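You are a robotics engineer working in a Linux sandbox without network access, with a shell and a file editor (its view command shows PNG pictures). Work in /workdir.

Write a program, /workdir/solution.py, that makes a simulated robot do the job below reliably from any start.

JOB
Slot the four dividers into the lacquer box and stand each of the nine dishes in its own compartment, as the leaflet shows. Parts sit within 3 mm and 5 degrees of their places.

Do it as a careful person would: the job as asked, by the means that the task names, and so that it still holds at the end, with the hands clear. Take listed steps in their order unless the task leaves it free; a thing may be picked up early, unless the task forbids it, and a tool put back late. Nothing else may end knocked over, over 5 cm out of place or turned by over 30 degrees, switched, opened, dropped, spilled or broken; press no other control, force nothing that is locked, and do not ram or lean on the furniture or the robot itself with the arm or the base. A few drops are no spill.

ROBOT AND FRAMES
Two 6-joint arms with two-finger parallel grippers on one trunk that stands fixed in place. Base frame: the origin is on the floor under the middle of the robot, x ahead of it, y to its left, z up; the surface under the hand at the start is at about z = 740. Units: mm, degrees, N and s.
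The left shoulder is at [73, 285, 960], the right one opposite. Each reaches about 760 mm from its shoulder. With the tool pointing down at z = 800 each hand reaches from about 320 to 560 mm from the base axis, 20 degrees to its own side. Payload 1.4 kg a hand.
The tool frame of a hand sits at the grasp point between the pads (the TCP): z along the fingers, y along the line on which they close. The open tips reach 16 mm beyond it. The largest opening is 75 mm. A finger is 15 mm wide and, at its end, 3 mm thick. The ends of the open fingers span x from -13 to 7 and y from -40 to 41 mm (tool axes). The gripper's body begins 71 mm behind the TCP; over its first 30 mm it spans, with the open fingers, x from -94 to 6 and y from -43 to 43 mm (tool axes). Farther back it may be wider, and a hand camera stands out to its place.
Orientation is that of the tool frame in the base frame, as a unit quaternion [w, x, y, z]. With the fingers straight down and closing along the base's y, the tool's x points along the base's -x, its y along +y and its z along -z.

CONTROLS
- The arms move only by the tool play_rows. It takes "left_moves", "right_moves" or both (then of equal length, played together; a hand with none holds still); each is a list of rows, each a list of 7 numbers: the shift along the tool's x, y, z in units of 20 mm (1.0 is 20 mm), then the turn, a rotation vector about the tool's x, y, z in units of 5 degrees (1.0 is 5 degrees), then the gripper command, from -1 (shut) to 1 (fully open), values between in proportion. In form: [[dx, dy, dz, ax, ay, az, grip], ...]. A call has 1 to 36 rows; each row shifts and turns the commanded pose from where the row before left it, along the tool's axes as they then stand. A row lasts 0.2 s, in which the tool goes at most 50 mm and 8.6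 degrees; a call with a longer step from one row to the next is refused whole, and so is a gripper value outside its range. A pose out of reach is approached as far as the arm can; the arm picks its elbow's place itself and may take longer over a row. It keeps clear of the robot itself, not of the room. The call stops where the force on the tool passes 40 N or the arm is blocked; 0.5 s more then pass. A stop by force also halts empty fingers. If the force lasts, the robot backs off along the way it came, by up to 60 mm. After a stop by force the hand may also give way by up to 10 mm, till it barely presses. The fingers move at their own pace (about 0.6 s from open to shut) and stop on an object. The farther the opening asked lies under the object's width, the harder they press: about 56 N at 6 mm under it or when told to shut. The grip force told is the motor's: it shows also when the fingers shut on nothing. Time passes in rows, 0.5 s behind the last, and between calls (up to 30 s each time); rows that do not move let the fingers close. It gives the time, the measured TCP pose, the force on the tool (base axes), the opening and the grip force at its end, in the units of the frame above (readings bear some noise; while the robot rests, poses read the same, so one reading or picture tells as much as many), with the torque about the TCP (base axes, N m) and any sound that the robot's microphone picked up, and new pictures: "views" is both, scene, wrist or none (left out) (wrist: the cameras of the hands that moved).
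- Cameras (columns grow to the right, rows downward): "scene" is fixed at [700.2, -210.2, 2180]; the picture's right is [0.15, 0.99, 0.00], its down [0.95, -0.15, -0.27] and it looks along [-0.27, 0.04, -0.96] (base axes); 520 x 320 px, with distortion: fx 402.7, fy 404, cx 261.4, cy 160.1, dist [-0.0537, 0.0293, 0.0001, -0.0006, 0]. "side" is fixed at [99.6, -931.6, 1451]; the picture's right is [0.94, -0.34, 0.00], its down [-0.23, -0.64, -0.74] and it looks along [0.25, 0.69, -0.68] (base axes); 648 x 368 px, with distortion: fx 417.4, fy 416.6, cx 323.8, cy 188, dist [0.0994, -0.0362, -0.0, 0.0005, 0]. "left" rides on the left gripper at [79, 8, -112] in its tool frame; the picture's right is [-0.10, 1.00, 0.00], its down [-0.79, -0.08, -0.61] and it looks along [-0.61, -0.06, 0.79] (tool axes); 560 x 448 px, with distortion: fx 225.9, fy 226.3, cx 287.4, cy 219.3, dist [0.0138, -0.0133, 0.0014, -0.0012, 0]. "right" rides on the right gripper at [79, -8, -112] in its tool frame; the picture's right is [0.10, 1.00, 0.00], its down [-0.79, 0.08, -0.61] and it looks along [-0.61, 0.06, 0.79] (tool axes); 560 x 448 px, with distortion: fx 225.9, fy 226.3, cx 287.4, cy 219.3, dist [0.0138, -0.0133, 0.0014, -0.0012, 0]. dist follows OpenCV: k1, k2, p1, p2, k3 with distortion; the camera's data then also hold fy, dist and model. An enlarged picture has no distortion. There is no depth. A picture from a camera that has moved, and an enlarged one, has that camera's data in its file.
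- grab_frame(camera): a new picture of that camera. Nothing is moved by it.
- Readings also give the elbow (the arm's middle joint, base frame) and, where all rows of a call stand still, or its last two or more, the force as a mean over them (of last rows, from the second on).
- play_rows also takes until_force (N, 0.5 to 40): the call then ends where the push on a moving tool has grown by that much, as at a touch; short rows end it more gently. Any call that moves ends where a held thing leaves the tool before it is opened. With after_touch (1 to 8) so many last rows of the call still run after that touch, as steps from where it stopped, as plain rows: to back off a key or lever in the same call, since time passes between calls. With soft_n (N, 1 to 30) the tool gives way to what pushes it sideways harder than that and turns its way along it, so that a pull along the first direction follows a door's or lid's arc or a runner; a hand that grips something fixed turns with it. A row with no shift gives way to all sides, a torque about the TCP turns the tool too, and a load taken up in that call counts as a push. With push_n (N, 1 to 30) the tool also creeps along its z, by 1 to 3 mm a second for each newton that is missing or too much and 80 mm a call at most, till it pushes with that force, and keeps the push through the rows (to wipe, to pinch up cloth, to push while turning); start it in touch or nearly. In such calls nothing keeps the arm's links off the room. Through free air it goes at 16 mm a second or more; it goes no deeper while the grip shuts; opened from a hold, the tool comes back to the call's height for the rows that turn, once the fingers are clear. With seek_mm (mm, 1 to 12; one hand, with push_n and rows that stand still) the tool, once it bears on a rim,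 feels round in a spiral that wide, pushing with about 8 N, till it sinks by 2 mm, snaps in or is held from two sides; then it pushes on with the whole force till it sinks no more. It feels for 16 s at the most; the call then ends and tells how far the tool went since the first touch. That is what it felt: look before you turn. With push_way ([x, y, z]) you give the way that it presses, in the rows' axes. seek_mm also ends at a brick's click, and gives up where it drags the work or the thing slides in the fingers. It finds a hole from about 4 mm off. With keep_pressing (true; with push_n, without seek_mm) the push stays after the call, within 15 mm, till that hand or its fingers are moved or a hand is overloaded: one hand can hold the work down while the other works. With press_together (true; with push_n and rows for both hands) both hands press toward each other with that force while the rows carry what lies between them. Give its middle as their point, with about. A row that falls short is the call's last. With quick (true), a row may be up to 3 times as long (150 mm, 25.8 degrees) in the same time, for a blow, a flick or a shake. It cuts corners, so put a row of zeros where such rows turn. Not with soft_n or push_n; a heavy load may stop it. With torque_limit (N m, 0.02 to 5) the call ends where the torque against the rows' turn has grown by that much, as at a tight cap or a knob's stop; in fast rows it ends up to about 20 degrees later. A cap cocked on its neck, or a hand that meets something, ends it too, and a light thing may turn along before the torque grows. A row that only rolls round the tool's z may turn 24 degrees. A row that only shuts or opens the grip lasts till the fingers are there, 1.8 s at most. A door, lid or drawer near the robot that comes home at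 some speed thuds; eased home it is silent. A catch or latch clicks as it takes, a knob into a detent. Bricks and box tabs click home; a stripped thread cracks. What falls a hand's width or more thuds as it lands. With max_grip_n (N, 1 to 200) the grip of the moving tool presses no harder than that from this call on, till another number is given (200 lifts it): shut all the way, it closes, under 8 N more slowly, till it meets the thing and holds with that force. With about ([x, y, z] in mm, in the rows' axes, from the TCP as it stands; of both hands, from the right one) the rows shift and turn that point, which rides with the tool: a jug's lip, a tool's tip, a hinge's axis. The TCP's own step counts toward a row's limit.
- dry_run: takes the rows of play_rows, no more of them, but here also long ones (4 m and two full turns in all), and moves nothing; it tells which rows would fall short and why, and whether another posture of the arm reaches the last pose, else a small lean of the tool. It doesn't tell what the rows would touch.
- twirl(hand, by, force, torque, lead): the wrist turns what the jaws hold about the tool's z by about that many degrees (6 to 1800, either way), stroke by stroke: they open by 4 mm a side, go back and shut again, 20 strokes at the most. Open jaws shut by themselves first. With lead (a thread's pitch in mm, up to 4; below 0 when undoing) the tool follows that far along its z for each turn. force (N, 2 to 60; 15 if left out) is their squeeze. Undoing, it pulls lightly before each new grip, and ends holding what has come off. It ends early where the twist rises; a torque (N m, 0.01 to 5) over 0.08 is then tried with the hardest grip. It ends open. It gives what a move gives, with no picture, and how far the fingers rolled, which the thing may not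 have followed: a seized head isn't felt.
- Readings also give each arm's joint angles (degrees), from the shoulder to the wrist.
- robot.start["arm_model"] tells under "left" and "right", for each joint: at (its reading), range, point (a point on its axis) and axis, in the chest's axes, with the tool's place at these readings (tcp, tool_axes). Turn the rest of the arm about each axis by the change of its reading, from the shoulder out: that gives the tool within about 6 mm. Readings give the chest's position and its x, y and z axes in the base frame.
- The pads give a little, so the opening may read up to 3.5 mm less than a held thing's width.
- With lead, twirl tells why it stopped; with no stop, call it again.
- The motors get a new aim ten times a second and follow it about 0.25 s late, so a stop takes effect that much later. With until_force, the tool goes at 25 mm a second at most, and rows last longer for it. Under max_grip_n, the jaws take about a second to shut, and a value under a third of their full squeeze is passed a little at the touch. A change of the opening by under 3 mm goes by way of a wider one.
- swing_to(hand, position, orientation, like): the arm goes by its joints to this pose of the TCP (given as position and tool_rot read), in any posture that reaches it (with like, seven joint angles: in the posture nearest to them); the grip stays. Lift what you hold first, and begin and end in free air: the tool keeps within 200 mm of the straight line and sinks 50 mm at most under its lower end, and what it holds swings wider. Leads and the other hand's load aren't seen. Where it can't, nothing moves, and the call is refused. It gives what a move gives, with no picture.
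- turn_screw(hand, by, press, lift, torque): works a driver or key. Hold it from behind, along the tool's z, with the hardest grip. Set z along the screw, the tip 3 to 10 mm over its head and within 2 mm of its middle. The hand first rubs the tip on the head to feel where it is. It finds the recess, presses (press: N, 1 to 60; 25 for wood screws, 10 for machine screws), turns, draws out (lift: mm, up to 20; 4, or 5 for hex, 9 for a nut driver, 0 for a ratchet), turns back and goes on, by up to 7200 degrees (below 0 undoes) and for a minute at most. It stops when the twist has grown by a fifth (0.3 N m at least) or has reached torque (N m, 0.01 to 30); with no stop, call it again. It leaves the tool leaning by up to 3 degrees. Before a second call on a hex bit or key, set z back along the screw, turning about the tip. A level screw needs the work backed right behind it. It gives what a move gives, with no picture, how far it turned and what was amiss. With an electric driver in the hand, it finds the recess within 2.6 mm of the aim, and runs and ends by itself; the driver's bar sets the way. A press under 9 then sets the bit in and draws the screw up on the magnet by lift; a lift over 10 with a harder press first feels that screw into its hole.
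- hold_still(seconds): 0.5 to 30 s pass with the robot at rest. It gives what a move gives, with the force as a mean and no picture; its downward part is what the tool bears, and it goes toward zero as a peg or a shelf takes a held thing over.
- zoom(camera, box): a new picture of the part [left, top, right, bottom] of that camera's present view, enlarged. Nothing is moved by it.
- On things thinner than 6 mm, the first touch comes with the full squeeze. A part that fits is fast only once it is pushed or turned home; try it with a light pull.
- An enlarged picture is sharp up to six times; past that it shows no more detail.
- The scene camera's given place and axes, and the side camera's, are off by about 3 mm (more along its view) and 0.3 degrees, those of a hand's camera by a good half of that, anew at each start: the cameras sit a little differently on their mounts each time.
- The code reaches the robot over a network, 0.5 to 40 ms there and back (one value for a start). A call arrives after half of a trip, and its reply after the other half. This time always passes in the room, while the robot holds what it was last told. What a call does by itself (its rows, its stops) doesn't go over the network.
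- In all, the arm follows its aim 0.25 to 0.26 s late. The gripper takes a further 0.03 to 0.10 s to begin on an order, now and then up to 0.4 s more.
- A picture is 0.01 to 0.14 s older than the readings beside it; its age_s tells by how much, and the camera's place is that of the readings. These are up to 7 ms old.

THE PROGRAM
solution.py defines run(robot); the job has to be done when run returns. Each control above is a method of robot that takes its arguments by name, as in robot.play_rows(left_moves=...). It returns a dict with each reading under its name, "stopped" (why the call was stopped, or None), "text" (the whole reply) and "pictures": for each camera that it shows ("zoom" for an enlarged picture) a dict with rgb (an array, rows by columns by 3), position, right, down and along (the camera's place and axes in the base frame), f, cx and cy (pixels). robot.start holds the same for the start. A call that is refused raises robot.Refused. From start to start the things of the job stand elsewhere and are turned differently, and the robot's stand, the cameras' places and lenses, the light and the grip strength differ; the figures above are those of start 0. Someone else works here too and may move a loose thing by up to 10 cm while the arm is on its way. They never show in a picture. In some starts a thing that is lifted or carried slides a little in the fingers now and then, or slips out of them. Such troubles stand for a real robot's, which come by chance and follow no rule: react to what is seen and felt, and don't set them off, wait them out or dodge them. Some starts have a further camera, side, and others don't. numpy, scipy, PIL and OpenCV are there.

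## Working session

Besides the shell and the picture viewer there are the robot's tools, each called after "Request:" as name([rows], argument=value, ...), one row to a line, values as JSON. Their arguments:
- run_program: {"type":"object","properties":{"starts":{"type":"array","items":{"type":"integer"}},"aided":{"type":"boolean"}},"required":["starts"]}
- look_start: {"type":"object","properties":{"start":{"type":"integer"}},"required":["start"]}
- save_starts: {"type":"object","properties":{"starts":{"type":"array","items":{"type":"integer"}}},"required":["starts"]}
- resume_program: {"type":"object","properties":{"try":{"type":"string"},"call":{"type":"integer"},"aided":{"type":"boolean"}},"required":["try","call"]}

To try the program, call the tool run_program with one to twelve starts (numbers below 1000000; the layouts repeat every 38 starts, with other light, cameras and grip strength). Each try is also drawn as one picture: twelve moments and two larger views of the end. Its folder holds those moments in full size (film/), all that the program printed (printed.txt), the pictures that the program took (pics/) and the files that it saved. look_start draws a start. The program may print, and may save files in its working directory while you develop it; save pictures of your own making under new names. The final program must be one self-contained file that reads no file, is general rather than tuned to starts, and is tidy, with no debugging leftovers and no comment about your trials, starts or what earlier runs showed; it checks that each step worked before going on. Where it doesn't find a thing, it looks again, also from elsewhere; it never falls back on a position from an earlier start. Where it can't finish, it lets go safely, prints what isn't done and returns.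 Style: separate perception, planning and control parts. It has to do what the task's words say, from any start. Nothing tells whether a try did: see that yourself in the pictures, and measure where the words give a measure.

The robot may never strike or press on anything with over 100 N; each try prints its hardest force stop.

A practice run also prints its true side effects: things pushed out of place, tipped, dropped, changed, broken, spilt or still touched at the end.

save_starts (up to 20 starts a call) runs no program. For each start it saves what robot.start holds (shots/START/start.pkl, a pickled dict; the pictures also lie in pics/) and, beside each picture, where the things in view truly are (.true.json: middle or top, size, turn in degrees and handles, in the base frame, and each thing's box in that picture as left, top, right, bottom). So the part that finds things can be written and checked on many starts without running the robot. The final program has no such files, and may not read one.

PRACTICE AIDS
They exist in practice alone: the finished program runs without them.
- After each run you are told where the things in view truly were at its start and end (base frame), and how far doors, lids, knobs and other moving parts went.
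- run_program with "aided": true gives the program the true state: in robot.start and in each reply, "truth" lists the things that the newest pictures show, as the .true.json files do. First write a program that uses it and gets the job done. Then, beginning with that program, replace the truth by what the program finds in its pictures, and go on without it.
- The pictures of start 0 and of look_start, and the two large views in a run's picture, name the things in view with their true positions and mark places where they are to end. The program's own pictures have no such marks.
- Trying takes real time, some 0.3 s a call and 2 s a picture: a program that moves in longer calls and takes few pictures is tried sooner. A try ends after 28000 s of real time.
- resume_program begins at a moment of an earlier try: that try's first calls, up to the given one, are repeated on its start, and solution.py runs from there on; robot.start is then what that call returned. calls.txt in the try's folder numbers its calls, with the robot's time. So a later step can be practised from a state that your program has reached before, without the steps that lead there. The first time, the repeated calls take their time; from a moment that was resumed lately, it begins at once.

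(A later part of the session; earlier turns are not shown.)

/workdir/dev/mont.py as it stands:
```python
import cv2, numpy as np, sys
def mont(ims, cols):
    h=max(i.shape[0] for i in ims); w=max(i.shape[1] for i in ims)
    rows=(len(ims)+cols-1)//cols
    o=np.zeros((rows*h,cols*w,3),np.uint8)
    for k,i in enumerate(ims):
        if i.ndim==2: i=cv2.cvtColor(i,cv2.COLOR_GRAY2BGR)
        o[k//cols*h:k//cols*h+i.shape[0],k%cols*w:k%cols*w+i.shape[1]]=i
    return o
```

View /workdir/dev/a.png

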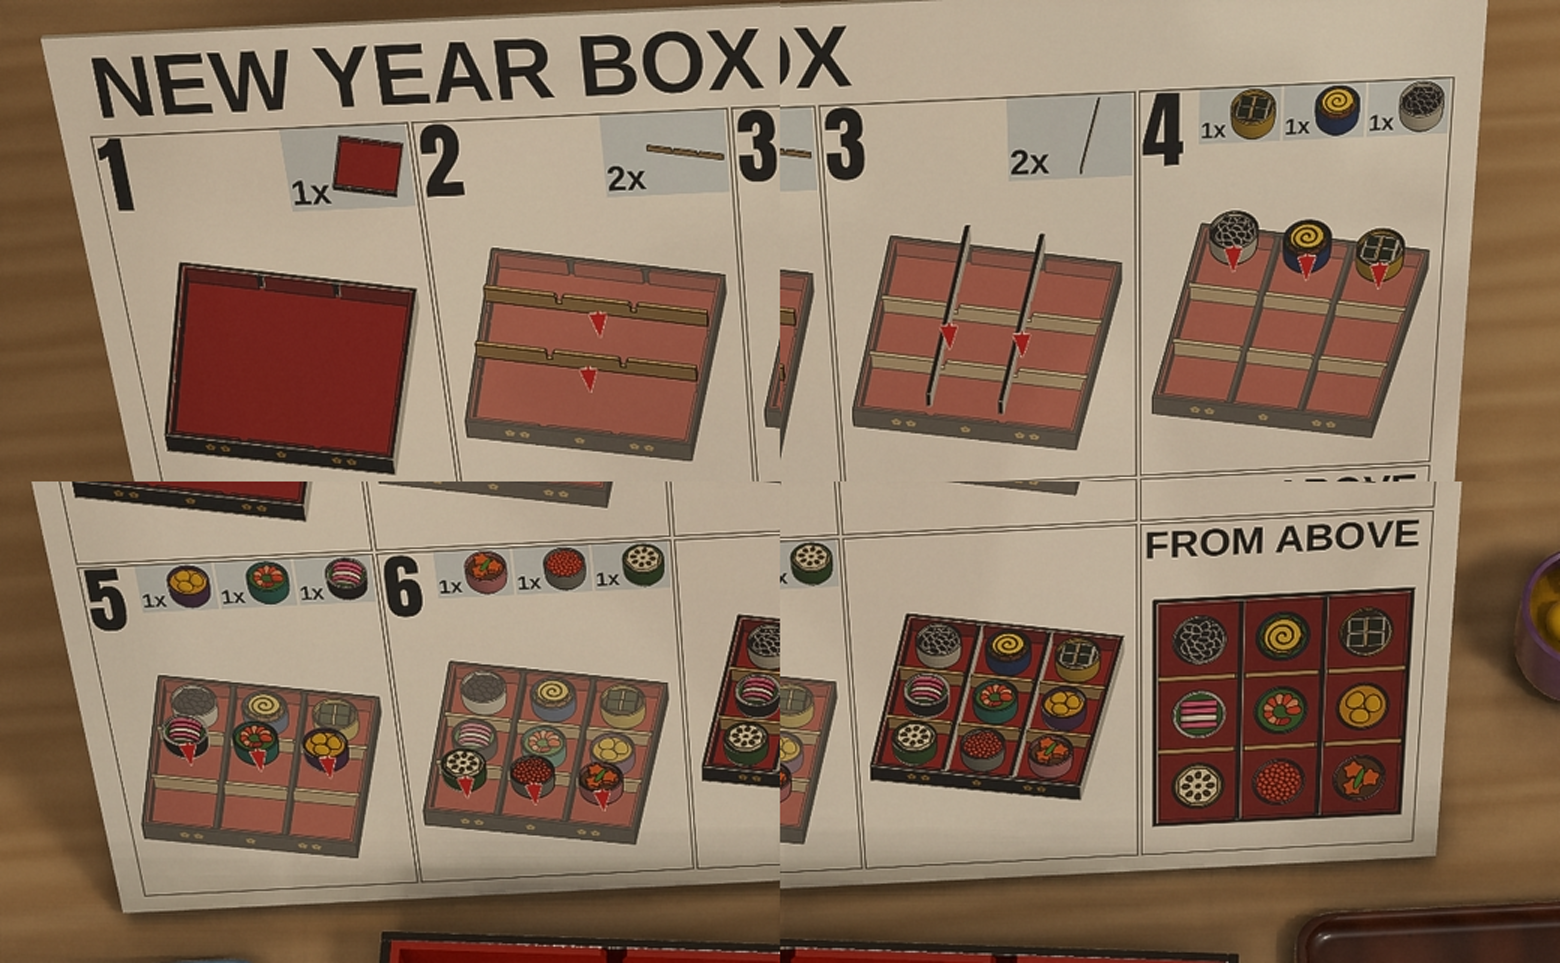

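View /workdir/dev/b.png

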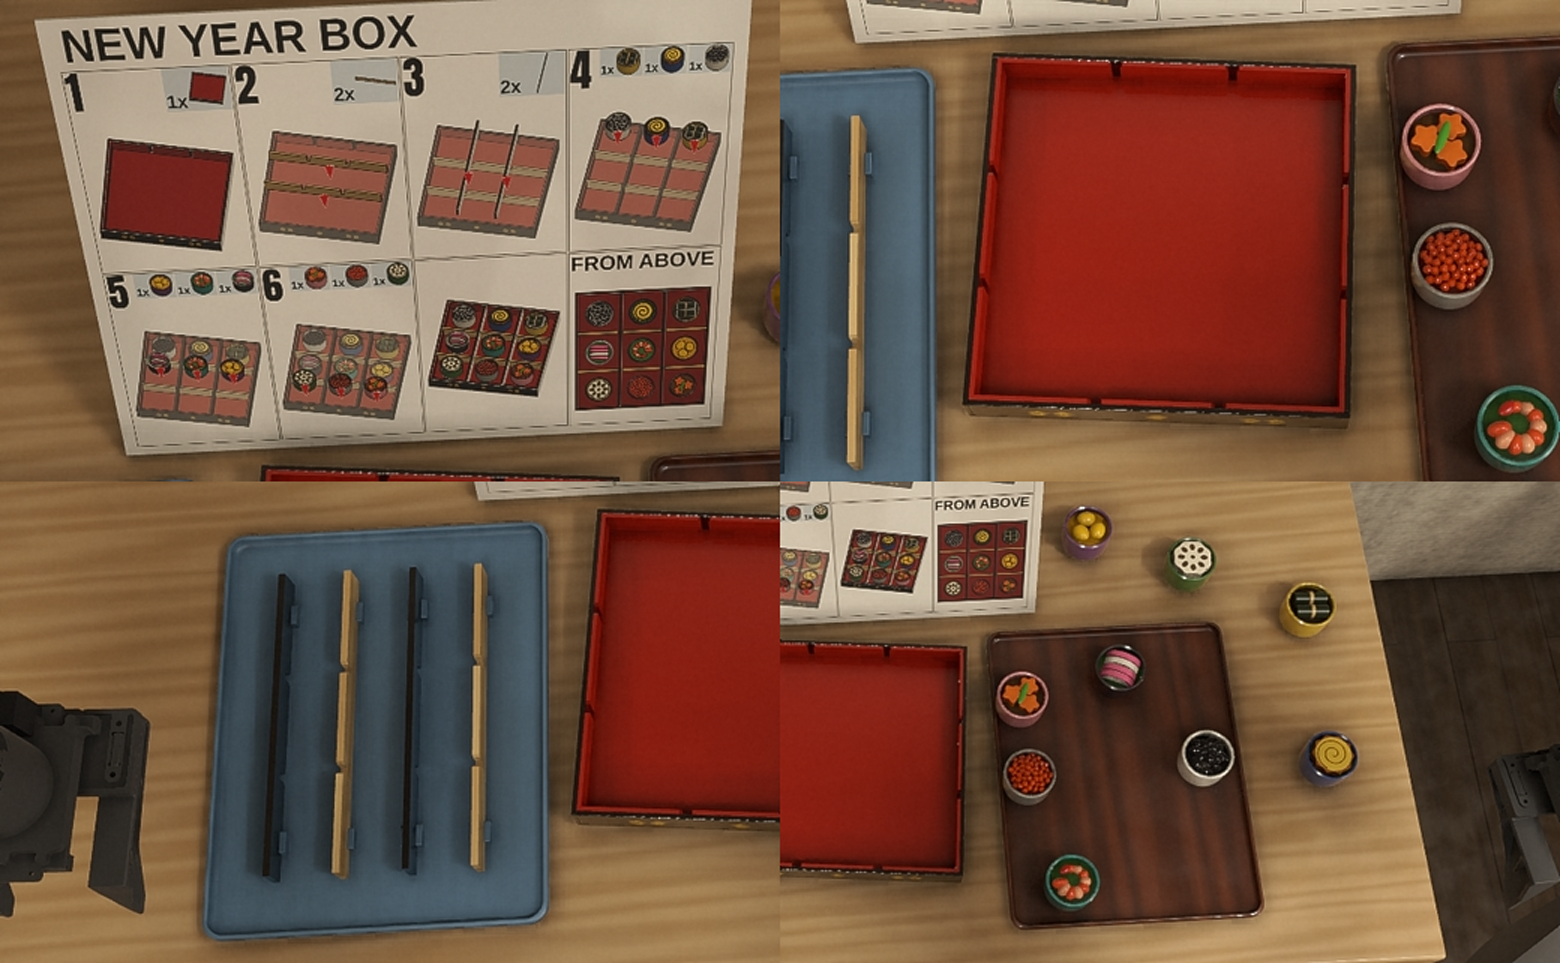

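View /workdir/runs/003_start2/film.png

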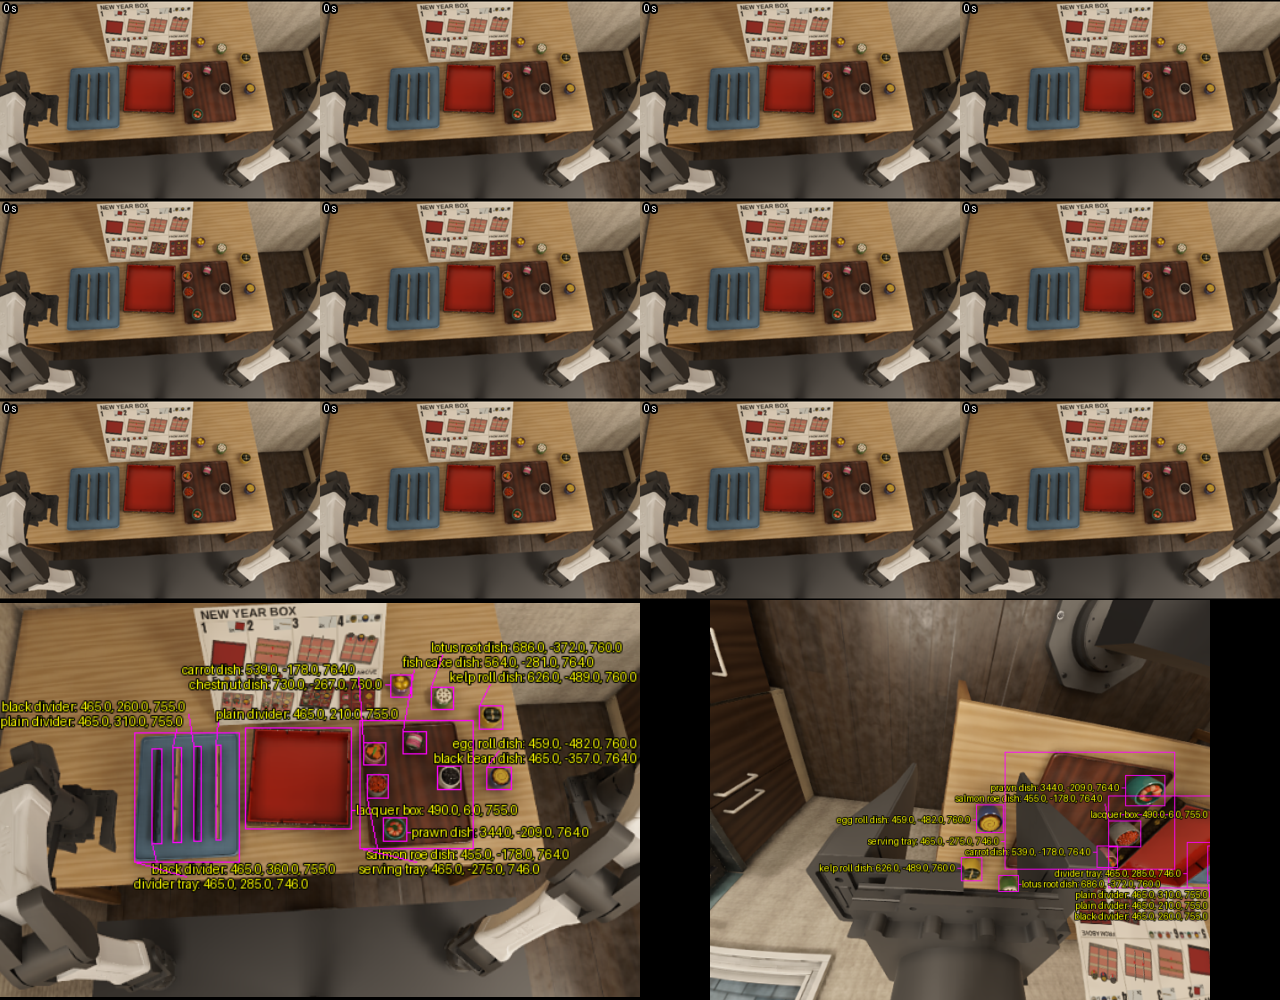

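```bash
cd /workdir; cat > dev/util.py <<'E'
import json,pickle,glob,numpy as np
def truth(s):
    T={}
    out=[]
    for c in ['scene','side','left','right']:
        try: t=json.load(open(f'/workdir/shots/{s}/pics/000_{c}.true.json'))['things']
        except FileNotFoundError: continue
        for x in t:
            k=(x['name'],tuple(x['centre']))
            if k not in T: T[k]=1; out.append(x)
    return out
def start(s): return pickle.load(open(f'/workdir/shots/{s}/start.pkl','rb'))
E
python3 -c "
import sys; sys.path.insert(0,'dev')
from util import *
for s in range(38):
    t=truth(s); d=start(s)
    b=[x for x in t if 'box' in x['name']][0]
    D=[x for x in t if 'dish' in x['name']]
    r=sorted(int(np.hypot(x['centre'][0]-60,x['centre'][1]+300)) for x in D)
    dv=sorted([x for x in t if x['name'].endswith('divider')],key=lambda x:x['centre'][1])
    print(s,len(t),'r',r[:2],r[-3:],'ymax',max(x['centre'][1]-b['centre'][1] for x in D),'ymin',min(x['centre'][1] for x in D),'tilt',[x['tilt'] for x in t if x['tilt']],'far',int(np.hypot(b['centre'][0]+79-60,b['centre'][1]+379)),''.join(x['name'][0] for x in dv),set(x['yaw'] for x in dv), np.round(d['pictures']['scene']['position']), int(d['pictures']['scene']['f']))
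from mont import *
ims=[]
for s in [2,15,34,36,22,32]:
    i=cv2.imread(f'shots/{s}/pics/000_side.png'); cv2.putText(i,str(s),(5,20),0,.7,(0,255,0),2); ims.append(i)
cv2.imwrite('dev/a.png',mont(ims,2))
"
```

```text
0 16 r [189, 255] [494, 505, 515] ymax -55.0 ymin -578.0 tilt [6] far 486 pbpb {3.0} [ 700. -210. 2180.] 402
1 16 r [182, 266] [527, 559, 668] ymax -62.0 ymin -546.0 tilt [5] far 506 pbpb {0.0} [ 518. -447. 2178.] 356
2 16 r [298, 408] [596, 630, 670] ymax -184.0 ymin -489.0 tilt [] far 638 pbpb {0.0} [  96.  -25. 1830.] 376
3 16 r [289, 307] [521, 594, 672] ymax -41.0 ymin -480.0 tilt [] far 576 pbpb {0.0} [ 724. -182. 1813.] 315
4 16 r [212, 231] [426, 445, 540] ymax -196.0 ymin -547.0 tilt [] far 473 pbpb {0.0} [ 465. -160. 1881.] 360
5 16 r [265, 299] [481, 582, 621] ymax -200.0 ymin -574.0 tilt [] far 499 pbpb {3.0} [ 654. -176. 1860.] 336
6 16 r [307, 318] [504, 644, 719] ymax -188.0 ymin -554.0 tilt [2] far 550 pbpb {2.0} [ 812. -312. 1804.] 303
7 16 r [314, 314] [505, 566, 729] ymax -111.0 ymin -473.0 tilt [] far 578 pbpb {0.0} [ 655. -143. 1871.] 278
8 16 r [226, 306] [456, 493, 609] ymax -175.0 ymin -487.0 tilt [5] far 579 pbpb {-4.0} [  87.  153. 1799.] 375
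9 16 r [280, 286] [550, 570, 697] ymax -108.0 ymin -586.0 tilt [] far 522 pbpb {-3.0} [ 598. -469. 1814.] 320
10 16 r [321, 409] [596, 648, 694] ymax -98.0 ymin -541.0 tilt [6] far 584 pbpb {-1.0} [ 687. -181. 1908.] 325
11 16 r [264, 272] [504, 562, 567] ymax 16.0 ymin -532.0 tilt [1, 1] far 527 pbpb {0.0} [ 632. -401. 2158.] 402
12 16 r [323, 373] [541, 648, 741] ymax 4.0 ymin -478.0 tilt [1] far 596 pbpb {0.0} [ 580.  -73. 1900.] 306
13 16 r [233, 234] [487, 491, 507] ymax -108.0 ymin -517.0 tilt [2] far 510 pbpb {-1.0} [ 474. -235. 2223.] 386
14 16 r [200, 245] [509, 577, 629] ymax -18.0 ymin -408.0 tilt [6] far 615 pbpb {0.0} [ 215.   51. 1845.] 376
15 16 r [121, 220] [409, 438, 513] ymax -182.0 ymin -498.0 tilt [2] far 493 pbpb {-5.0} [ 529.  -86. 2202.] 402
16 16 r [170, 259] [441, 458, 564] ymax -191.0 ymin -526.0 tilt [7] far 513 pbpb {7.0} [ 668.  121. 2169.] 374
17 16 r [270, 359] [565, 641, 661] ymax -47.0 ymin -405.0 tilt [7, 6] far 642 pbpb {-8.0} [ 210.   27. 1872.] 402
18 16 r [178, 256] [439, 455, 663] ymax -192.0 ymin -520.0 tilt [5] far 509 pbpb {0.0} [ 552.   40. 1836.] 279
19 16 r [288, 320] [529, 544, 598] ymax 15.0 ymin -562.0 tilt [] far 543 pbpb {0.0} [ 712.  117. 2187.] 340
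20 16 r [248, 278] [521, 541, 629] ymax 14.0 ymin -603.0 tilt [] far 469 pbpb {-4.0} [  54. -256. 1799.] 402
21 16 r [175, 241] [463, 506, 517] ymax 36.0 ymin -539.0 tilt [2] far 460 pbpb {0.0} [ 497. -453. 2182.] 377
22 16 r [320, 405] [570, 614, 656] ymax -178.0 ymin -477.0 tilt [2, 6] far 668 pbpb {0.0} [ 304.  168. 1856.] 363
23 16 r [145, 286] [572, 591, 626] ymax 41.0 ymin -404.0 tilt [1] far 582 pbpb {2.0} [ 502. -288. 1802.] 278
24 16 r [270, 387] [597, 708, 710] ymax -103.0 ymin -576.0 tilt [5] far 562 pbpb {-3.0} [ 241.  -78. 1904.] 299
25 16 r [222, 323] [588, 596, 611] ymax -58.0 ymin -512.0 tilt [5] far 574 pbpb {-5.0} [ 141.  121. 1819.] 307
26 16 r [238, 306] [515, 569, 605] ymax -11.0 ymin -496.0 tilt [7] far 576 pbpb {1.0} [ 167. -133. 1862.] 312
27 16 r [185, 288] [504, 536, 666] ymax 12.0 ymin -527.0 tilt [7] far 491 pbpb {0.0} [ 476. -233. 2206.] 388
28 16 r [220, 368] [550, 572, 735] ymax -7.0 ymin -546.0 tilt [5] far 537 pbpb {3.0} [  55. -370. 2147.] 402
29 16 r [180, 206] [408, 437, 523] ymax -190.0 ymin -534.0 tilt [] far 478 pbpb {-2.0} [  92.  -91. 1869.] 378
30 16 r [312, 323] [501, 524, 584] ymax -55.0 ymin -476.0 tilt [] far 573 pbpb {2.0} [ 191.   16. 1881.] 402
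31 16 r [206, 215] [421, 490, 493] ymax -95.0 ymin -486.0 tilt [5] far 512 pbpb {-1.0} [ 571.   78. 1823.] 319
32 15 r [324, 327] [575, 611, 625] ymax -195.0 ymin -435.0 tilt [6, 5] far 682 pbpb {1.0} [ 159.   25. 1860.] 356
33 16 r [265, 277] [473, 474, 584] ymax -181.0 ymin -559.0 tilt [] far 507 pbpb {0.0} [ 144.  -47. 1843.] 397
34 16 r [277, 278] [555, 664, 726] ymax -193.0 ymin -520.0 tilt [5, 8] far 623 pbpb {0.0} [  65.  205. 2168.] 402
35 16 r [185, 231] [425, 590, 614] ymax 103.0 ymin -463.0 tilt [] far 496 pbpb {-1.0} [ 304. -417. 2151.] 393
36 16 r [247, 323] [624, 638, 691] ymax 79.0 ymin -506.0 tilt [6] far 547 pbpb {0.0} [ 186.   15. 1798.] 346
37 16 r [288, 306] [497, 538, 638] ymax -192.0 ymin -466.0 tilt [] far 573 pbpb {-3.0} [ 200.  214. 1802.] 332
```

View /workdir/dev/a.png

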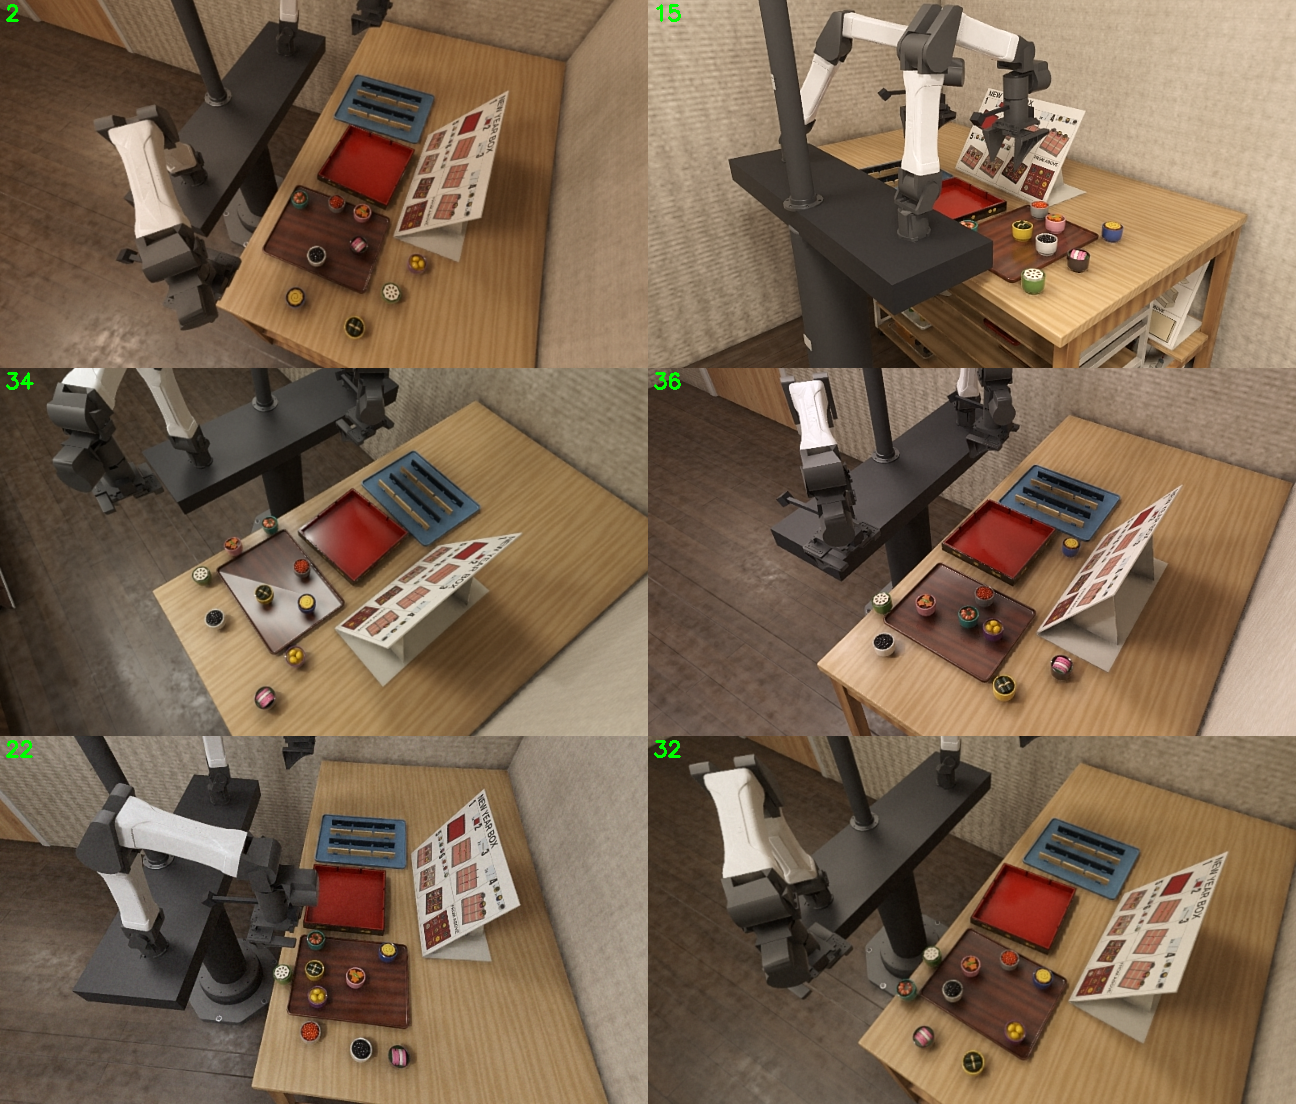

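```bash
cd /workdir; cat > dev/k.py <<'E'
import sys; sys.path.insert(0,'dev')
from util import *
from scipy.spatial.transform import Rotation as Rot
np.set_printoptions(precision=2,suppress=True,linewidth=150)
for s in [0,2]:
  d=start(s)
  for side in ['left','right']:
    m=d['arm_model'][side]
    q=np.array([0,0,0,90,90,90,0.])
    R=np.eye(3);t=np.zeros(3)
    for j in range(7):
        a=np.array(m['axis'][j]);p=np.array(m['point'][j])
        if j!=2: print(side,j,R@p+t,R@a)
        r=Rot.from_rotvec(a*np.radians(q[j]-m['at'][j])).as_matrix()
        t=t+R@(p-r@p);R=R@r
    print('tcp',R@m['tcp']+t,(R@np.array(m['tool_axes']).T).ravel())
    qq=d[side+'_tool_rot'];print(np.round(Rot.from_quat(qq[1:]+qq[:1]).as_matrix(),4).tolist(),m['tool_axes'])
E
python3 dev/k.py
cat > solution.py <<'E'
import numpy as np, cv2, pickle
from scipy.spatial.transform import Rotation as Rot
np.set_printoptions(precision=2,suppress=True,linewidth=150)
def show(tag,r,s='left'):
    q=r[s+'_tool_rot']
    e=(Rot.from_quat(list(q[1:])+[q[0]])*Rot.from_euler('y',180,degrees=True).inv()).as_rotvec(degrees=True)
    print(tag,r['t'],r[s+'_position'],e,r[s+'_joint angles'],r[s+'_wrist_force'],r['stopped'])
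def run(robot):
    show('start',robot.start)
    r=robot.play_rows(left_moves=[[-0.5,-1,0,0,0,0,1]]*16,views='wrist'); print(r['text']); print({k:v for k,v in r.items() if k not in('pictures','text','truth')}); show('move',r)
    for i in range(2):
        r=robot.play_rows(left_moves=[[0,0,0,0,0,0,1]]*1); show('zero',r)
    r=robot.hold_still(seconds=3); show('hold',r)
    for ax in range(3):
      for sg in (1,-1):
        for i in range(7):
            row=[0,0,0,0,0,0,1]; row[ax]=sg*0.05
            r=robot.play_rows(left_moves=[row]); show(f'ax{ax} {sg}',r)
    for sg in (1,-1):
        for i in range(6):
            row=[0,0,0,0,0,0,1]; row[5]=sg*0.1
            r=robot.play_rows(left_moves=[row]); show(f'roll {sg}',r)
    r=robot.play_rows(left_moves=[[0,0,1,0,0,0,1]]*6,views='wrist'); show('down',r)
    r=robot.dry_run(left_moves=[[-3,0,0,0,0,0,1]]*6); print(r)
    r=robot.dry_run(left_moves=[[3,0,0,0,0,0,1]]*6); print(r)
    r=robot.grab_frame(camera='left'); print({k:v for k,v in r.items() if k not in('pictures','truth')})
E
```

```text
left 0 [ 60.  300.  -40.9] [ 0.  0. -1.]
left 1 [ 80.   299.94   0.  ] [-0.  1.  0.]
left 3 [ 79.95 299.97 263.95] [-0.  1.  0.]
left 4 [325.01 300.   323.98] [-0.  1.  0.]
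left 5 [364.49 300.   249.93] [ 1. -0.  0.]
left 6 [325.   300.06 214.67] [-0. -0.  1.]
tcp [280.96 300.03  83.67] [-1. -0.  0.  0.  1.  0. -0.  0. -1.]
[[-0.9999, 0.004, 0.012], [0.004, 1.0, -0.008], [-0.012, -0.008, -0.9999]] [[-0.9999, 0.004, -0.0118], [0.004, 1.0, -0.0079], [0.0117, -0.0079, -0.9999]]
right 0 [  60.  -300.   -40.9] [0. 0. 1.]
right 1 [  79.96 -299.99    0.  ] [0. 1. 0.]
right 3 [  80.06 -299.94  263.99] [ 0.  1. -0.]
right 4 [ 324.98 -299.94  323.96] [0. 1. 0.]
right 5 [ 364.52 -300.    249.97] [-1.  0.  0.]
right 6 [ 325.03 -299.96  214.66] [-0. -0. -1.]
tcp [ 281.   -300.05   83.64] [-1. -0. -0. -0.  1. -0.  0. -0. -1.]
[[-1.0, -0.002, 0.002], [-0.002, 1.0, 0.008], [-0.002, 0.008, -1.0]] [[-1.0, -0.0009, -0.0017], [-0.001, 1.0, 0.0085], [0.0017, 0.0085, -1.0]]
left 0 [ 60.  300.  -40.9] [ 0.  0. -1.]
left 1 [ 79.98 300.02   0.  ] [0. 1. 0.]
left 3 [ 79.97 300.03 264.01] [ 0.  1. -0.]
left 4 [324.99 299.93 324.05] [0. 1. 0.]
left 5 [364.52 299.98 250.  ] [ 1. -0. -0.]
left 6 [325.01 300.01 214.74] [-0. -0.  1.]
tcp [281.03 300.    83.69] [-1.  0.  0.  0.  1.  0.  0.  0. -1.]
[[-1.0, -0.002, -0.006], [-0.002, 0.9999, 0.01], [0.006, 0.01, -0.9999]] [[-1.0, -0.0029, 0.0055], [-0.0029, 0.9999, 0.0103], [-0.0055, 0.0103, -0.9999]]
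right 0 [  60.  -300.   -40.9] [0. 0. 1.]
right 1 [  80.03 -299.95    0.  ] [-0.  1.  0.]
right 3 [  79.98 -299.95  264.03] [-0.  1.  0.]
right 4 [ 325.01 -299.9   323.93] [-0.  1.  0.]
right 5 [ 364.54 -300.01  250.  ] [-1. -0. -0.]
right 6 [ 324.97 -299.98  214.63] [ 0. -0. -1.]
tcp [ 281.04 -300.05   83.66] [-1.  0.  0.  0.  1. -0.  0. -0. -1.]
[[-1.0, 0.002, -0.004], [0.002, 0.9999, -0.014], [0.004, -0.014, -0.9999]] [[-1.0, 0.0017, 0.0036], [0.0016, 0.9999, -0.0146], [-0.0036, -0.0146, -0.9999]]
```

Request:
run_program(starts=[2], aided=true)

```text
start 2: the program ran to its end; ended at 49 s after 62 calls; force stops 0; side effects: none; picture: runs/005_start2/film.png
truly, at the start (base frame, mm): lacquer box middle [490.0, 6.0, 755.0], turned -5.0 degrees; plain divider middle [465.0, 310.0, 755.0], turned 0.0 degrees; black divider middle [465.0, 360.0, 755.0], turned 0.0 degrees; plain divider middle [465.0, 210.0, 755.0], turned 0.0 degrees; black divider middle [465.0, 260.0, 755.0], turned 0.0 degrees; black bean dish middle [465.0, -357.0, 764.0], turned -90.0 degrees; egg roll dish middle [459.0, -482.0, 760.0], turned 154.0 degrees; kelp roll dish middle [626.0, -489.0, 760.0], turned 87.0 degrees; fish cake dish middle [564.0, -281.0, 764.0], turned 65.0 degrees; prawn dish middle [344.0, -209.0, 764.0], turned 100.0 degrees; chestnut dish middle [730.0, -267.0, 760.0], turned -130.0 degrees; lotus root dish middle [686.0, -372.0, 760.0], turned 40.0 degrees; salmon roe dish middle [455.0, -178.0, 764.0], turned -27.0 degrees; carrot dish middle [539.0, -178.0, 764.0], turned 86.0 degrees; divider tray middle [465.0, 285.0, 746.0], turned -90.0 degrees; serving tray middle [465.0, -275.0, 746.0], turned -90.0 degrees
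truly, at the end (base frame, mm): lacquer box middle [490.0, 6.0, 755.0], turned -5.0 degrees; plain divider middle [465.0, 310.0, 755.0], turned 0.0 degrees; black divider middle [465.0, 360.0, 755.0], turned 0.0 degrees; plain divider middle [465.0, 210.0, 755.0], turned 0.0 degrees; black divider middle [465.0, 260.0, 755.0], turned 0.0 degrees; black bean dish middle [465.0, -357.0, 764.0], turned -90.0 degrees; egg roll dish middle [459.0, -482.0, 760.0], turned 154.0 degrees; kelp roll dish middle [626.0, -489.0, 760.0], turned 87.0 degrees; fish cake dish middle [564.0, -281.0, 764.0], turned 65.0 degrees; prawn dish middle [344.0, -209.0, 764.0], turned 100.0 degrees; chestnut dish middle [730.0, -267.0, 760.0], turned -130.0 degrees; lotus root dish middle [686.0, -372.0, 760.0], turned 40.0 degrees; salmon roe dish middle [455.0, -178.0, 764.0], turned -27.0 degrees; carrot dish middle [539.0, -178.0, 764.0], turned 86.0 degrees; divider tray middle [465.0, 285.0, 746.0], turned -90.0 degrees; lacquer box leaflet middle [745.0, 5.0, 873.0], turned -90.0 degrees
row 5: the arm would meet the robot's body; short by 32.0 mm and 0.0 degrees; no clear posture reaches the last pose from here)", 'truth': [{'name': 'lacquer box', 'centre': [490.0, 6.0, 755.0], 'size': [246.0, 246.0, 30.0], 'yaw': -5.0, 'tilt': 0, 'foot_top_z': [740.0, 770.0]}, {'name': 'plain divider', 'centre': [465.0, 310.0, 755.0], 'size': [237.0, 5.0, 23.0], 'yaw': 0.0, 'tilt': 0, 'foot_top_z': [744.0, 767.0]}, {'name': 'black divider', 'centre': [465.0, 360.0, 755.0], 'size': [237.0, 5.0, 23.0], 'yaw': 0.0, 'tilt': 0, 'foot_top_z': [744.0, 767.0]}, {'name': 'plain divider', 'centre': [465.0, 210.0, 755.0], 'size': [237.0, 5.0, 23.0], 'yaw': 0.0, 'tilt': 0, 'foot_top_z': [744.0, 767.0]}, {'name':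 'black divider', 'centre': [465.0, 260.0, 755.0], 'size': [237.0, 5.0, 23.0], 'yaw': 0.0, 'tilt': 0, 'foot_top_z': [744.0, 767.0]}, {'name': 'black bean dish', 'centre': [465.0, -357.0, 764.0], 'size': [51.0, 51.0, 40.0], 'yaw': -90.0, 'tilt': 0, 'foot_top_z': [744.0, 784.0]}, {'name': 'egg roll dish', 'centre': [459.0, -482.0, 760.0], 'size': [51.0, 51.0, 40.0], 'yaw': 154.0, 'tilt': 0, 'foot_top_z': [740.0, 780.0]}, {'name': 'kelp roll dish', 'centre': [626.0, -489.0, 760.0], 'size': [51.0, 51.0, 40.0], 'yaw': 87.0, 'tilt': 0, 'foot_top_z': [740.0, 780.0]}, {'name': 'fish cake dish', 'centre': [564.0, -281.0, 764.0], 'size': [51.0, 51.0, 40.0], 'yaw': 65.0, 'tilt': 0, 'foot_top_z': [744.0, 784.0]}, {'name': 'prawn dish', 'centre': [344.0, -209.0, 764.0], 'size': [51.0, 51.0, 40.0], 'yaw': 100.0, 'tilt': 0, 'foot_top_z': [744.0, 784.0]}, {'name': 'chestnut dish', 'centre': [730.0, -267.0, 760.0], 'size': [51.0, 51.0, 40.0], 'yaw': -130.0, 'tilt': 0, 'foot_top_z': [740.0, 780.0]}, {'name': 'lotus root dish', 'centre': [686.0, -372.0, 760.0], 'size': [51.0, 51.0, 40.0], 'yaw': 40.0, 'tilt': 0, 'foot_top_z': [740.0, 780.0]}, {'name': 'salmon roe dish', 'centre': [455.0, -178.0, 764.0], 'size': [51.0, 51.0, 40.0], 'yaw': -27.0, 'tilt': 0, 'foot_top_z': [744.0, 784.0]}, {'name': 'carrot dish', 'centre': [539.0, -178.0, 764.0], 'size': [51.0, 51.0, 40.0], 'yaw': 86.0, 'tilt': 0, 'foot_top_z': [744.0, 784.0]}, {'name': 'divider tray', 'centre': [465.0, 285.0, 746.0], 'size': [250.0, 320.0, 13.0], 'yaw': -90.0, 'tilt': 0, 'foot_top_z': [740.0, 753.0]}, {'name': 'lacquer box leaflet', 'centre': [745.0, 5.0, 873.0], 'size': [420.0, 193.0, 265.0], 'yaw': -90.0, 'tilt': 0, 'foot_top_z': [740.0, 1005.0]}], 'pictures': {}}
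{'stopped': None, 'text': 'taken', 'taken': ''}
```

```bash
cd /workdir; cut -c1-900 runs/005_start2/printed.txt | sed 's/.truth.*//'
```

```text
start 0.0 [294.4, 410.8, 956.1] [0.57 0.34 0.11] [-21.4, 6.3, 0.0, 103.4, 70.4, 90.7, -21.2] [0.0, -0.1, -0.1] None
t: 3.7
left_position: [438.4, 123.0, 953.9]
left_tool_rot: [0.002, 0.0, 1.0, -0.004]
left_wrist_force: [-6.0, 2.7, -3.3]
left_ft_torque: [-0.02, -0.03, -0.04]
left_gripper_width: 75.0
left_grasp_force: 0.0
left_joint angles: [22.6, 45.9, 0.0, 46.3, 87.5, 89.7, 22.7]
left_elbow: [253.0, 219.1, 1143.8]
left hand out of reach, approached as far as the arm can: row 15 (row 15: joint 4 at its end (1 is at the shoulder); short by 12.0 mm and 0.0 degrees)
right_position: [267.2, -579.5, 960.5]
right_tool_rot: [-0.002, 0.001, 1.0, -0.008]
right_wrist_force: [0.4, -0.7, 0.5]
right_ft_torque: [0.01, -0.02, 0.0]
right_gripper_width: 75.0
right_grasp_force: 0.0
right_joint angles: [-47.7, 22.6, 0.0, 81.8, 75.1, 90.7, -47.7]
right_elbow: [141.8, -389.9, 1203.9]
left joints allow a turn about the tool's z of: [140.0, -90.0]
chest position: [0.0, 0.2, 960.1]
chest axes: [[1.0, 0.0, 0.0], [0.0, 1.0, 0.0], [0.0, 0.0, 1.0]]
{'stopped': None, 't': 3.7, 'left_position': [438.4, 123.0, 953.9], 'left_tool_rot': [0.002, 0.0, 1.0, -0.004], 'left_wrist_force': [-6.0, 2.7, -3.3], 'left_ft_torque': [-0.02, -0.03, -0.04], 'left_gripper_width': 75.0, 'left_grasp_force': 0.0, 'left_joint angles': [22.6, 45.9, 0.0, 46.3, 87.5, 89.7, 22.7], 'left_elbow': [253.0, 219.1, 1143.8], 'left hand out of reach, approached as far as the arm can': 'row 15 (row 15: joint 4 at its end (1 is at the shoulder); short by 12.0 mm and 0.0 degrees)', 'right_position': [267.2, -579.5, 960.5], 'right_tool_rot': [-0.002, 0.001, 1.0, -0.008], 'right_wrist_force': [0.4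, -0.7, 0.5], 'right_ft_torque': [0.01, -0.02, 0.0], 'right_gripper_width': 75.0, 'right_grasp_force': 0.0, 'right_joint angles': [-47.7, 22.6, 0.0, 81.8, 75.1, 90.7, -47.7], 'right_elbow': [141.8, -389.9, 1203.9], "left joints allow a turn about the tool's z of": [140.0, -90.0], '
move 3.7 [438.4, 123.0, 953.9] [-0.46 -0.23 -0.  ] [22.6, 45.9, 0.0, 46.3, 87.5, 89.7, 22.7] [-6.0, 2.7, -3.3] None
zero 4.4 [438.6, 122.7, 953.9] [-0.46 -0.23 -0.  ] [22.7, 45.9, 0.0, 46.3, 87.4, 89.7, 22.7] [-4.5, 1.5, -1.7] None
zero 5.1 [438.6, 122.7, 953.9] [-0.46 -0.23 -0.  ] [22.7, 45.9, 0.0, 46.3, 87.4, 89.7, 22.7] [-4.4, 2.9, -2.2] None
hold 8.6 [438.7, 122.5, 953.9] [-0.46 -0.34 -0.  ] [22.7, 45.9, 0.0, 46.2, 87.4, 89.7, 22.7] [-3.5, 2.0, -1.2] None
ax0 1 9.3 [438.8, 122.2, 954.1] [-0.57 -0.34 -0.  ] [22.7, 45.9, 0.0, 46.2, 87.4, 89.7, 22.7] [-0.3, 0.6, 0.4] None
ax0 1 10.0 [438.4, 122.3, 953.6] [-0.46 -0.23 -0.  ] [22.7, 45.9, 0.0, 46.3, 87.4, 89.7, 22.7] [0.7, -0.4, 0.9] None
ax0 1 10.8 [435.8, 123.4, 949.0] [-0.11  0.69 -0.  ] [22.7, 45.9, 0.0, 47.5, 87.2, 89.7, 22.7] [0.8, 0.5, -0.5] None
ax0 1 11.5 [435.7, 123.4, 949.1] [0.   0.69 0.  ] [22.7, 45.9, 0.0, 47.5, 87.2, 89.7, 22.7] [1.9, 0.0, 0.4] None
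ax0 1 12.2 [434.6, 123.4, 947.9] [0.11 0.92 0.  ] [22.7, 45.9, 0.0, 47.9, 87.1, 89.7, 22.8] [3.1, -0.6, 0.2] None
ax0 1 12.9 [433.3, 122.8, 946.4] [0.11 1.15 0.  ] [22.9, 45.7, 0.0, 48.7, 86.7, 89.7, 22.9] [4.2, -1.4, 0.6] None
ax0 1 13.6 [432.0, 122.8, 947.1] [0.11 1.03 0.  ] [23.0, 45.2, 0.0, 49.3, 86.5, 89.7, 23.0] [4.3, -1.1, 0.8] None
ax0 -1 14.3 [431.9, 122.9, 947.0] [0.11 1.15 0.  ] [23.0, 45.2, 0.0, 49.3, 86.5, 89.7, 23.0] [2.2, -0.7, -0.4] None
ax0 -1 15.1 [431.8, 122.9, 947.0] [0.23 1.15 0.  ] [23.0, 45.2, 0.0, 49.3, 86.6, 89.7, 23.0] [-0.5, 0.1, -1.3] None
ax0 -1 15.8 [433.4, 122.1, 948.9] [0.   0.69 0.  ] [22.9, 45.3, 0.0, 48.7, 86.6, 89.7, 23.0] [-2.6, 0.9, -1.9] None
ax0 -1 16.5 [435.1, 121.6, 951.6] [-0.23  0.11 -0.  ] [23.0, 45.3, 0.0, 48.0, 86.8, 89.7, 23.0] [-4.3, 2.1, -1.2] None
ax0 -1 17.2 [436.0, 121.2, 953.0] [-0.34 -0.23  0.11] [22.9, 45.3, 0.0, 47.5, 86.9, 89.7, 23.0] [-1.2, 0.9, -0.9] None
ax0 -1 17.9 [437.3, 121.6, 954.0] [-0.34 -0.23  0.11] [22.9, 45.7, 0.0, 46.6, 87.4, 89.7, 23.0] [-5.9, 3.0, -2.4] None
ax0 -1 18.6 [437.7, 121.3, 954.0] [-0.34 -0.23  0.11] [22.9, 45.9, 0.0, 46.3, 87.5, 89.7, 23.0] [-3.6, 1.0, -1.3] None
ax1 1 19.4 [438.4, 120.8, 954.1] [-0.34 -0.34  0.11] [22.9, 46.0, 0.0, 46.1, 87.5, 89.7, 23.0] [0.6, -1.1, 0.2] None
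ax1 1 20.1 [439.0, 122.4, 953.9] [-0.46 -0.23  0.34] [22.7, 46.0, 0.0, 46.1, 87.5, 89.7, 22.9] [-4.4, 1.7, -2.1] None
ax1 1 20.8 [439.1, 122.2, 954.0] [-0.46 -0.34  0.34] [22.7, 46.0, 0.0, 46.1, 87.5, 89.7, 22.9] [-0.3, -0.6, 0.6] None
ax1 1 21.5 [439.1, 122.4, 953.9] [-0.46 -0.34  0.34] [22.7, 46.0, 0.0, 46.1, 87.5, 89.7, 22.9] [0.6, -0.1, 0.2] None
ax1 1 22.2 [437.8, 123.2, 952.2] [-0.34  0.11  0.23] [22.6, 46.0, 0.0, 46.6, 87.5, 89.7, 22.9] [2.4, -0.8, 1.1] None
ax1 1 22.9 [437.8, 123.6, 952.1] [-0.23  0.11  0.23] [22.6, 46.0, 0.0, 46.6, 87.5, 89.7, 22.8] [0.8, -0.9, 1.8] None
ax1 1 23.6 [438.3, 124.9, 952.6] [-0.23  0.11  0.23] [22.4, 46.0, 0.0, 46.6, 87.5, 89.7, 22.6] [2.1, -0.8, 0.3] None
ax1 -1 24.4 [438.3, 124.9, 952.6] [-0.23  0.11  0.23] [22.4, 46.0, 0.0, 46.6, 87.5, 89.7, 22.6] [0.9, -1.8, 1.7] None
ax1 -1 25.1 [437.8, 124.9, 952.2] [-0.23  0.23  0.23] [22.5, 46.0, 0.0, 46.7, 87.5, 89.7, 22.7] [3.4, -2.3, 0.1] None
ax1 -1 25.8 [437.6, 124.6, 951.6] [-0.23  0.34  0.23] [22.5, 46.0, 0.0, 46.7, 87.5, 89.7, 22.7] [-0.4, 0.3, 0.2] None
ax1 -1 26.5 [437.4, 124.2, 951.6] [-0.23  0.34  0.11] [22.5, 46.0, 0.0, 46.7, 87.5, 89.7, 22.7] [-1.6, 0.3, -0.3] None
ax1 -1 27.2 [437.5, 123.7, 952.1] [-0.23  0.23  0.11] [22.6, 46.0, 0.0, 46.6, 87.5, 89.7, 22.7] [-3.2, 1.1, -1.0] None
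ax1 -1 27.9 [438.6, 122.8, 953.6] [-0.34 -0.11 -0.  ] [22.7, 46.1, 0.0, 46.1, 87.6, 89.7, 22.7] [-3.6, 0.9, -0.7] None
ax1 -1 28.7 [438.5, 122.1, 953.4] [-0.34 -0.11 -0.  ] [22.8, 46.1, 0.0, 46.1, 87.6, 89.7, 22.7] [-3.5, 1.9, -0.6] None
ax2 1 29.6 [438.9, 122.1, 952.9] [-0.46 -0.23 -0.  ] [22.7, 46.1, 0.0, 46.1, 87.5, 89.7, 22.7] [1.7, -0.5, 1.0] None
ax2 1 30.3 [438.7, 121.8, 952.9] [-0.46 -0.23 -0.  ] [22.8, 46.1, 0.0, 46.1, 87.5, 89.7, 22.7] [2.8, -0.2, 1.4] None
ax2 1 31.0 [438.9, 121.7, 952.1] [-0.46 -0.23 -0.  ] [22.8, 46.2, 0.0, 46.2, 87.3, 89.7, 22.7] [1.4, -0.3, 1.0] None
ax2 1 31.7 [438.9, 121.7, 951.6] [-0.34 -0.11 -0.  ] [22.8, 46.2, 0.0, 46.4, 87.2, 89.7, 22.7] [-0.1, -0.1, 1.3] None
ax2 1 32.5 [439.1, 121.7, 950.5] [-0.34 -0.11 -0.  ] [22.8, 46.2, 0.0, 46.7, 86.9, 89.7, 22.7] [2.6, -1.0, 2.6] None
ax2 1 33.2 [438.9, 121.8, 948.8] [-0.34  0.   -0.  ] [22.8, 46.2, 0.0, 47.0, 86.7, 89.7, 22.7] [1.5, -0.7, 1.0] None
ax2 1 33.9 [438.8, 121.6, 946.5] [-0.23  0.11 -0.  ] [22.8, 46.2, 0.0, 47.5, 86.3, 89.7, 22.7] [1.0, -0.5, 1.2] None
ax2 -1 34.6 [438.7, 121.6, 946.5] [-0.23  0.11 -0.  ] [22.8, 46.2, 0.0, 47.5, 86.3, 89.7, 22.7] [0.0, 0.0, 0.9] None
ax2 -1 35.3 [438.6, 121.6, 946.5] [-0.23  0.23 -0.  ] [22.8, 46.2, 0.0, 47.5, 86.4, 89.7, 22.7] [-0.7, 0.0, -0.5] None
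ax2 -1 36.0 [438.4, 121.7, 946.6] [-0.23  0.23 -0.  ] [22.8, 46.2, 0.0, 47.5, 86.4, 89.7, 22.7] [-1.5, 1.1, 0.5] None
ax2 -1 36.8 [438.5, 121.9, 948.7] [-0.23  0.11 -0.  ] [22.8, 46.2, 0.0, 47.0, 86.8, 89.7, 22.7] [-3.9, 1.4, -0.6] None
ax2 -1 37.5 [438.1, 122.0, 948.9] [-0.23  0.23 -0.  ] [22.8, 46.2, 0.0, 47.0, 86.9, 89.7, 22.7] [-2.1, 1.8, -0.6] None
ax2 -1 38.2 [438.7, 121.9, 951.9] [-0.34 -0.11 -0.  ] [22.8, 46.2, 0.0, 46.3, 87.3, 89.7, 22.7] [-3.4, 1.8, -1.4] None
ax2 -1 38.9 [438.3, 121.9, 952.7] [-0.34 -0.11 -0.  ] [22.8, 46.2, 0.0, 46.1, 87.5, 89.8, 22.7] [-2.4, 1.6, -1.2] None
roll 1 39.6 [438.7, 121.7, 952.8] [-0.34 -0.23 -0.23] [22.8, 46.2, 0.0, 46.1, 87.4, 89.8, 22.6] [0.7, -1.0, -0.1] None
roll 1 40.3 [438.6, 121.8, 952.7] [-0.34 -0.23 -0.23] [22.8, 46.2, 0.0, 46.1, 87.4, 89.8, 22.6] [-1.0, -1.1, -0.5] None
roll 1 41.0 [438.6, 121.9, 952.7] [-0.34 -0.23 -0.57] [22.8, 46.2, 0.0, 46.1, 87.4, 89.8, 22.2] [0.0, 0.7, -0.5] None
roll 1 41.8 [438.5, 122.2, 952.7] [-0.34 -0.23 -0.92] [22.8, 46.2, 0.0, 46.1, 87.4, 89.8, 21.9] [-0.2, 0.7, -0.4] None
roll 1 42.5 [438.7, 122.6, 952.6] [-0.34 -0.23 -1.6 ] [22.8, 46.2, 0.0, 46.1, 87.4, 89.8, 21.3] [0.0, 0.1, -0.4] None
roll 1 43.3 [438.6, 122.4, 952.7] [-0.34 -0.23 -1.95] [22.9, 46.2, 0.0, 46.1, 87.4, 89.8, 21.0] [1.6, -1.4, 0.9] None
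roll -1 44.0 [438.5, 122.3, 952.6] [-0.34 -0.23 -2.06] [22.9, 46.2, 0.0, 46.1, 87.4, 89.8, 20.9] [-0.4, 0.0, -0.1] None
roll -1 44.7 [438.5, 122.3, 952.6] [-0.34 -0.23 -1.83] [22.9, 46.2, 0.0, 46.1, 87.4, 89.8, 21.0] [0.2, -0.4, 1.5] None
roll -1 45.5 [438.6, 122.4, 952.5] [-0.34 -0.11 -1.6 ] [22.9, 46.2, 0.0, 46.1, 87.5, 89.8, 21.3] [-2.2, 2.1, -0.9] None
roll -1 46.2 [438.4, 122.0, 952.5] [-0.34 -0.23 -1.26] [22.9, 46.2, 0.0, 46.1, 87.4, 89.8, 21.6] [0.8, -0.7, 0.2] None
roll -1 46.9 [438.5, 121.9, 952.4] [-0.34 -0.11 -0.34] [22.8, 46.2, 0.0, 46.1, 87.5, 89.8, 22.4] [-2.2, 0.3, -0.6] None
roll -1 47.6 [438.3, 121.7, 952.1] [-0.34 -0.11 -0.34] [22.8, 46.2, 0.0, 46.2, 87.4, 89.8, 22.5] [-1.9, 2.4, -0.3] None
down 49.3 [440.8, 121.3, 839.5] [-0.46 -0.92 -0.11] [22.8, 46.7, 0.0, 71.0, 61.4, 90.0, 22.7] [-0.6, -0.4, 1.9] None
{'stopped': None, 'text': 'left hand would fall short: row 2, 3, 4, 5, 6 (row 2: joint 4 at its end (1 is at the shoulder); short by 49.0 mm and 0.0 degrees; no clear posture reaches the last pose from here)', 'left hand would fall short': 'row 2, 3, 4, 5, 6 (row 2: joint 4 at its end (1 is at the shoulder); short by 49.0 mm and 0.0 degrees; no clear posture reaches the last pose from here)', 
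{'stopped': None, 'text': "left hand would fall short: row 5, 6 (row 5: the arm would meet the robot's body; short by 32.0 mm and 0.0 degrees; no clear posture reaches the last pose from here)", 'left hand would fall short': "row 5, 6 (row 5: the arm would meet the robot's body; short by 32.0 mm and 0.0 degrees; no clear posture reaches the last pose from here)", 
{'stopped': None, 'text': 'taken', 'taken': ''}
```

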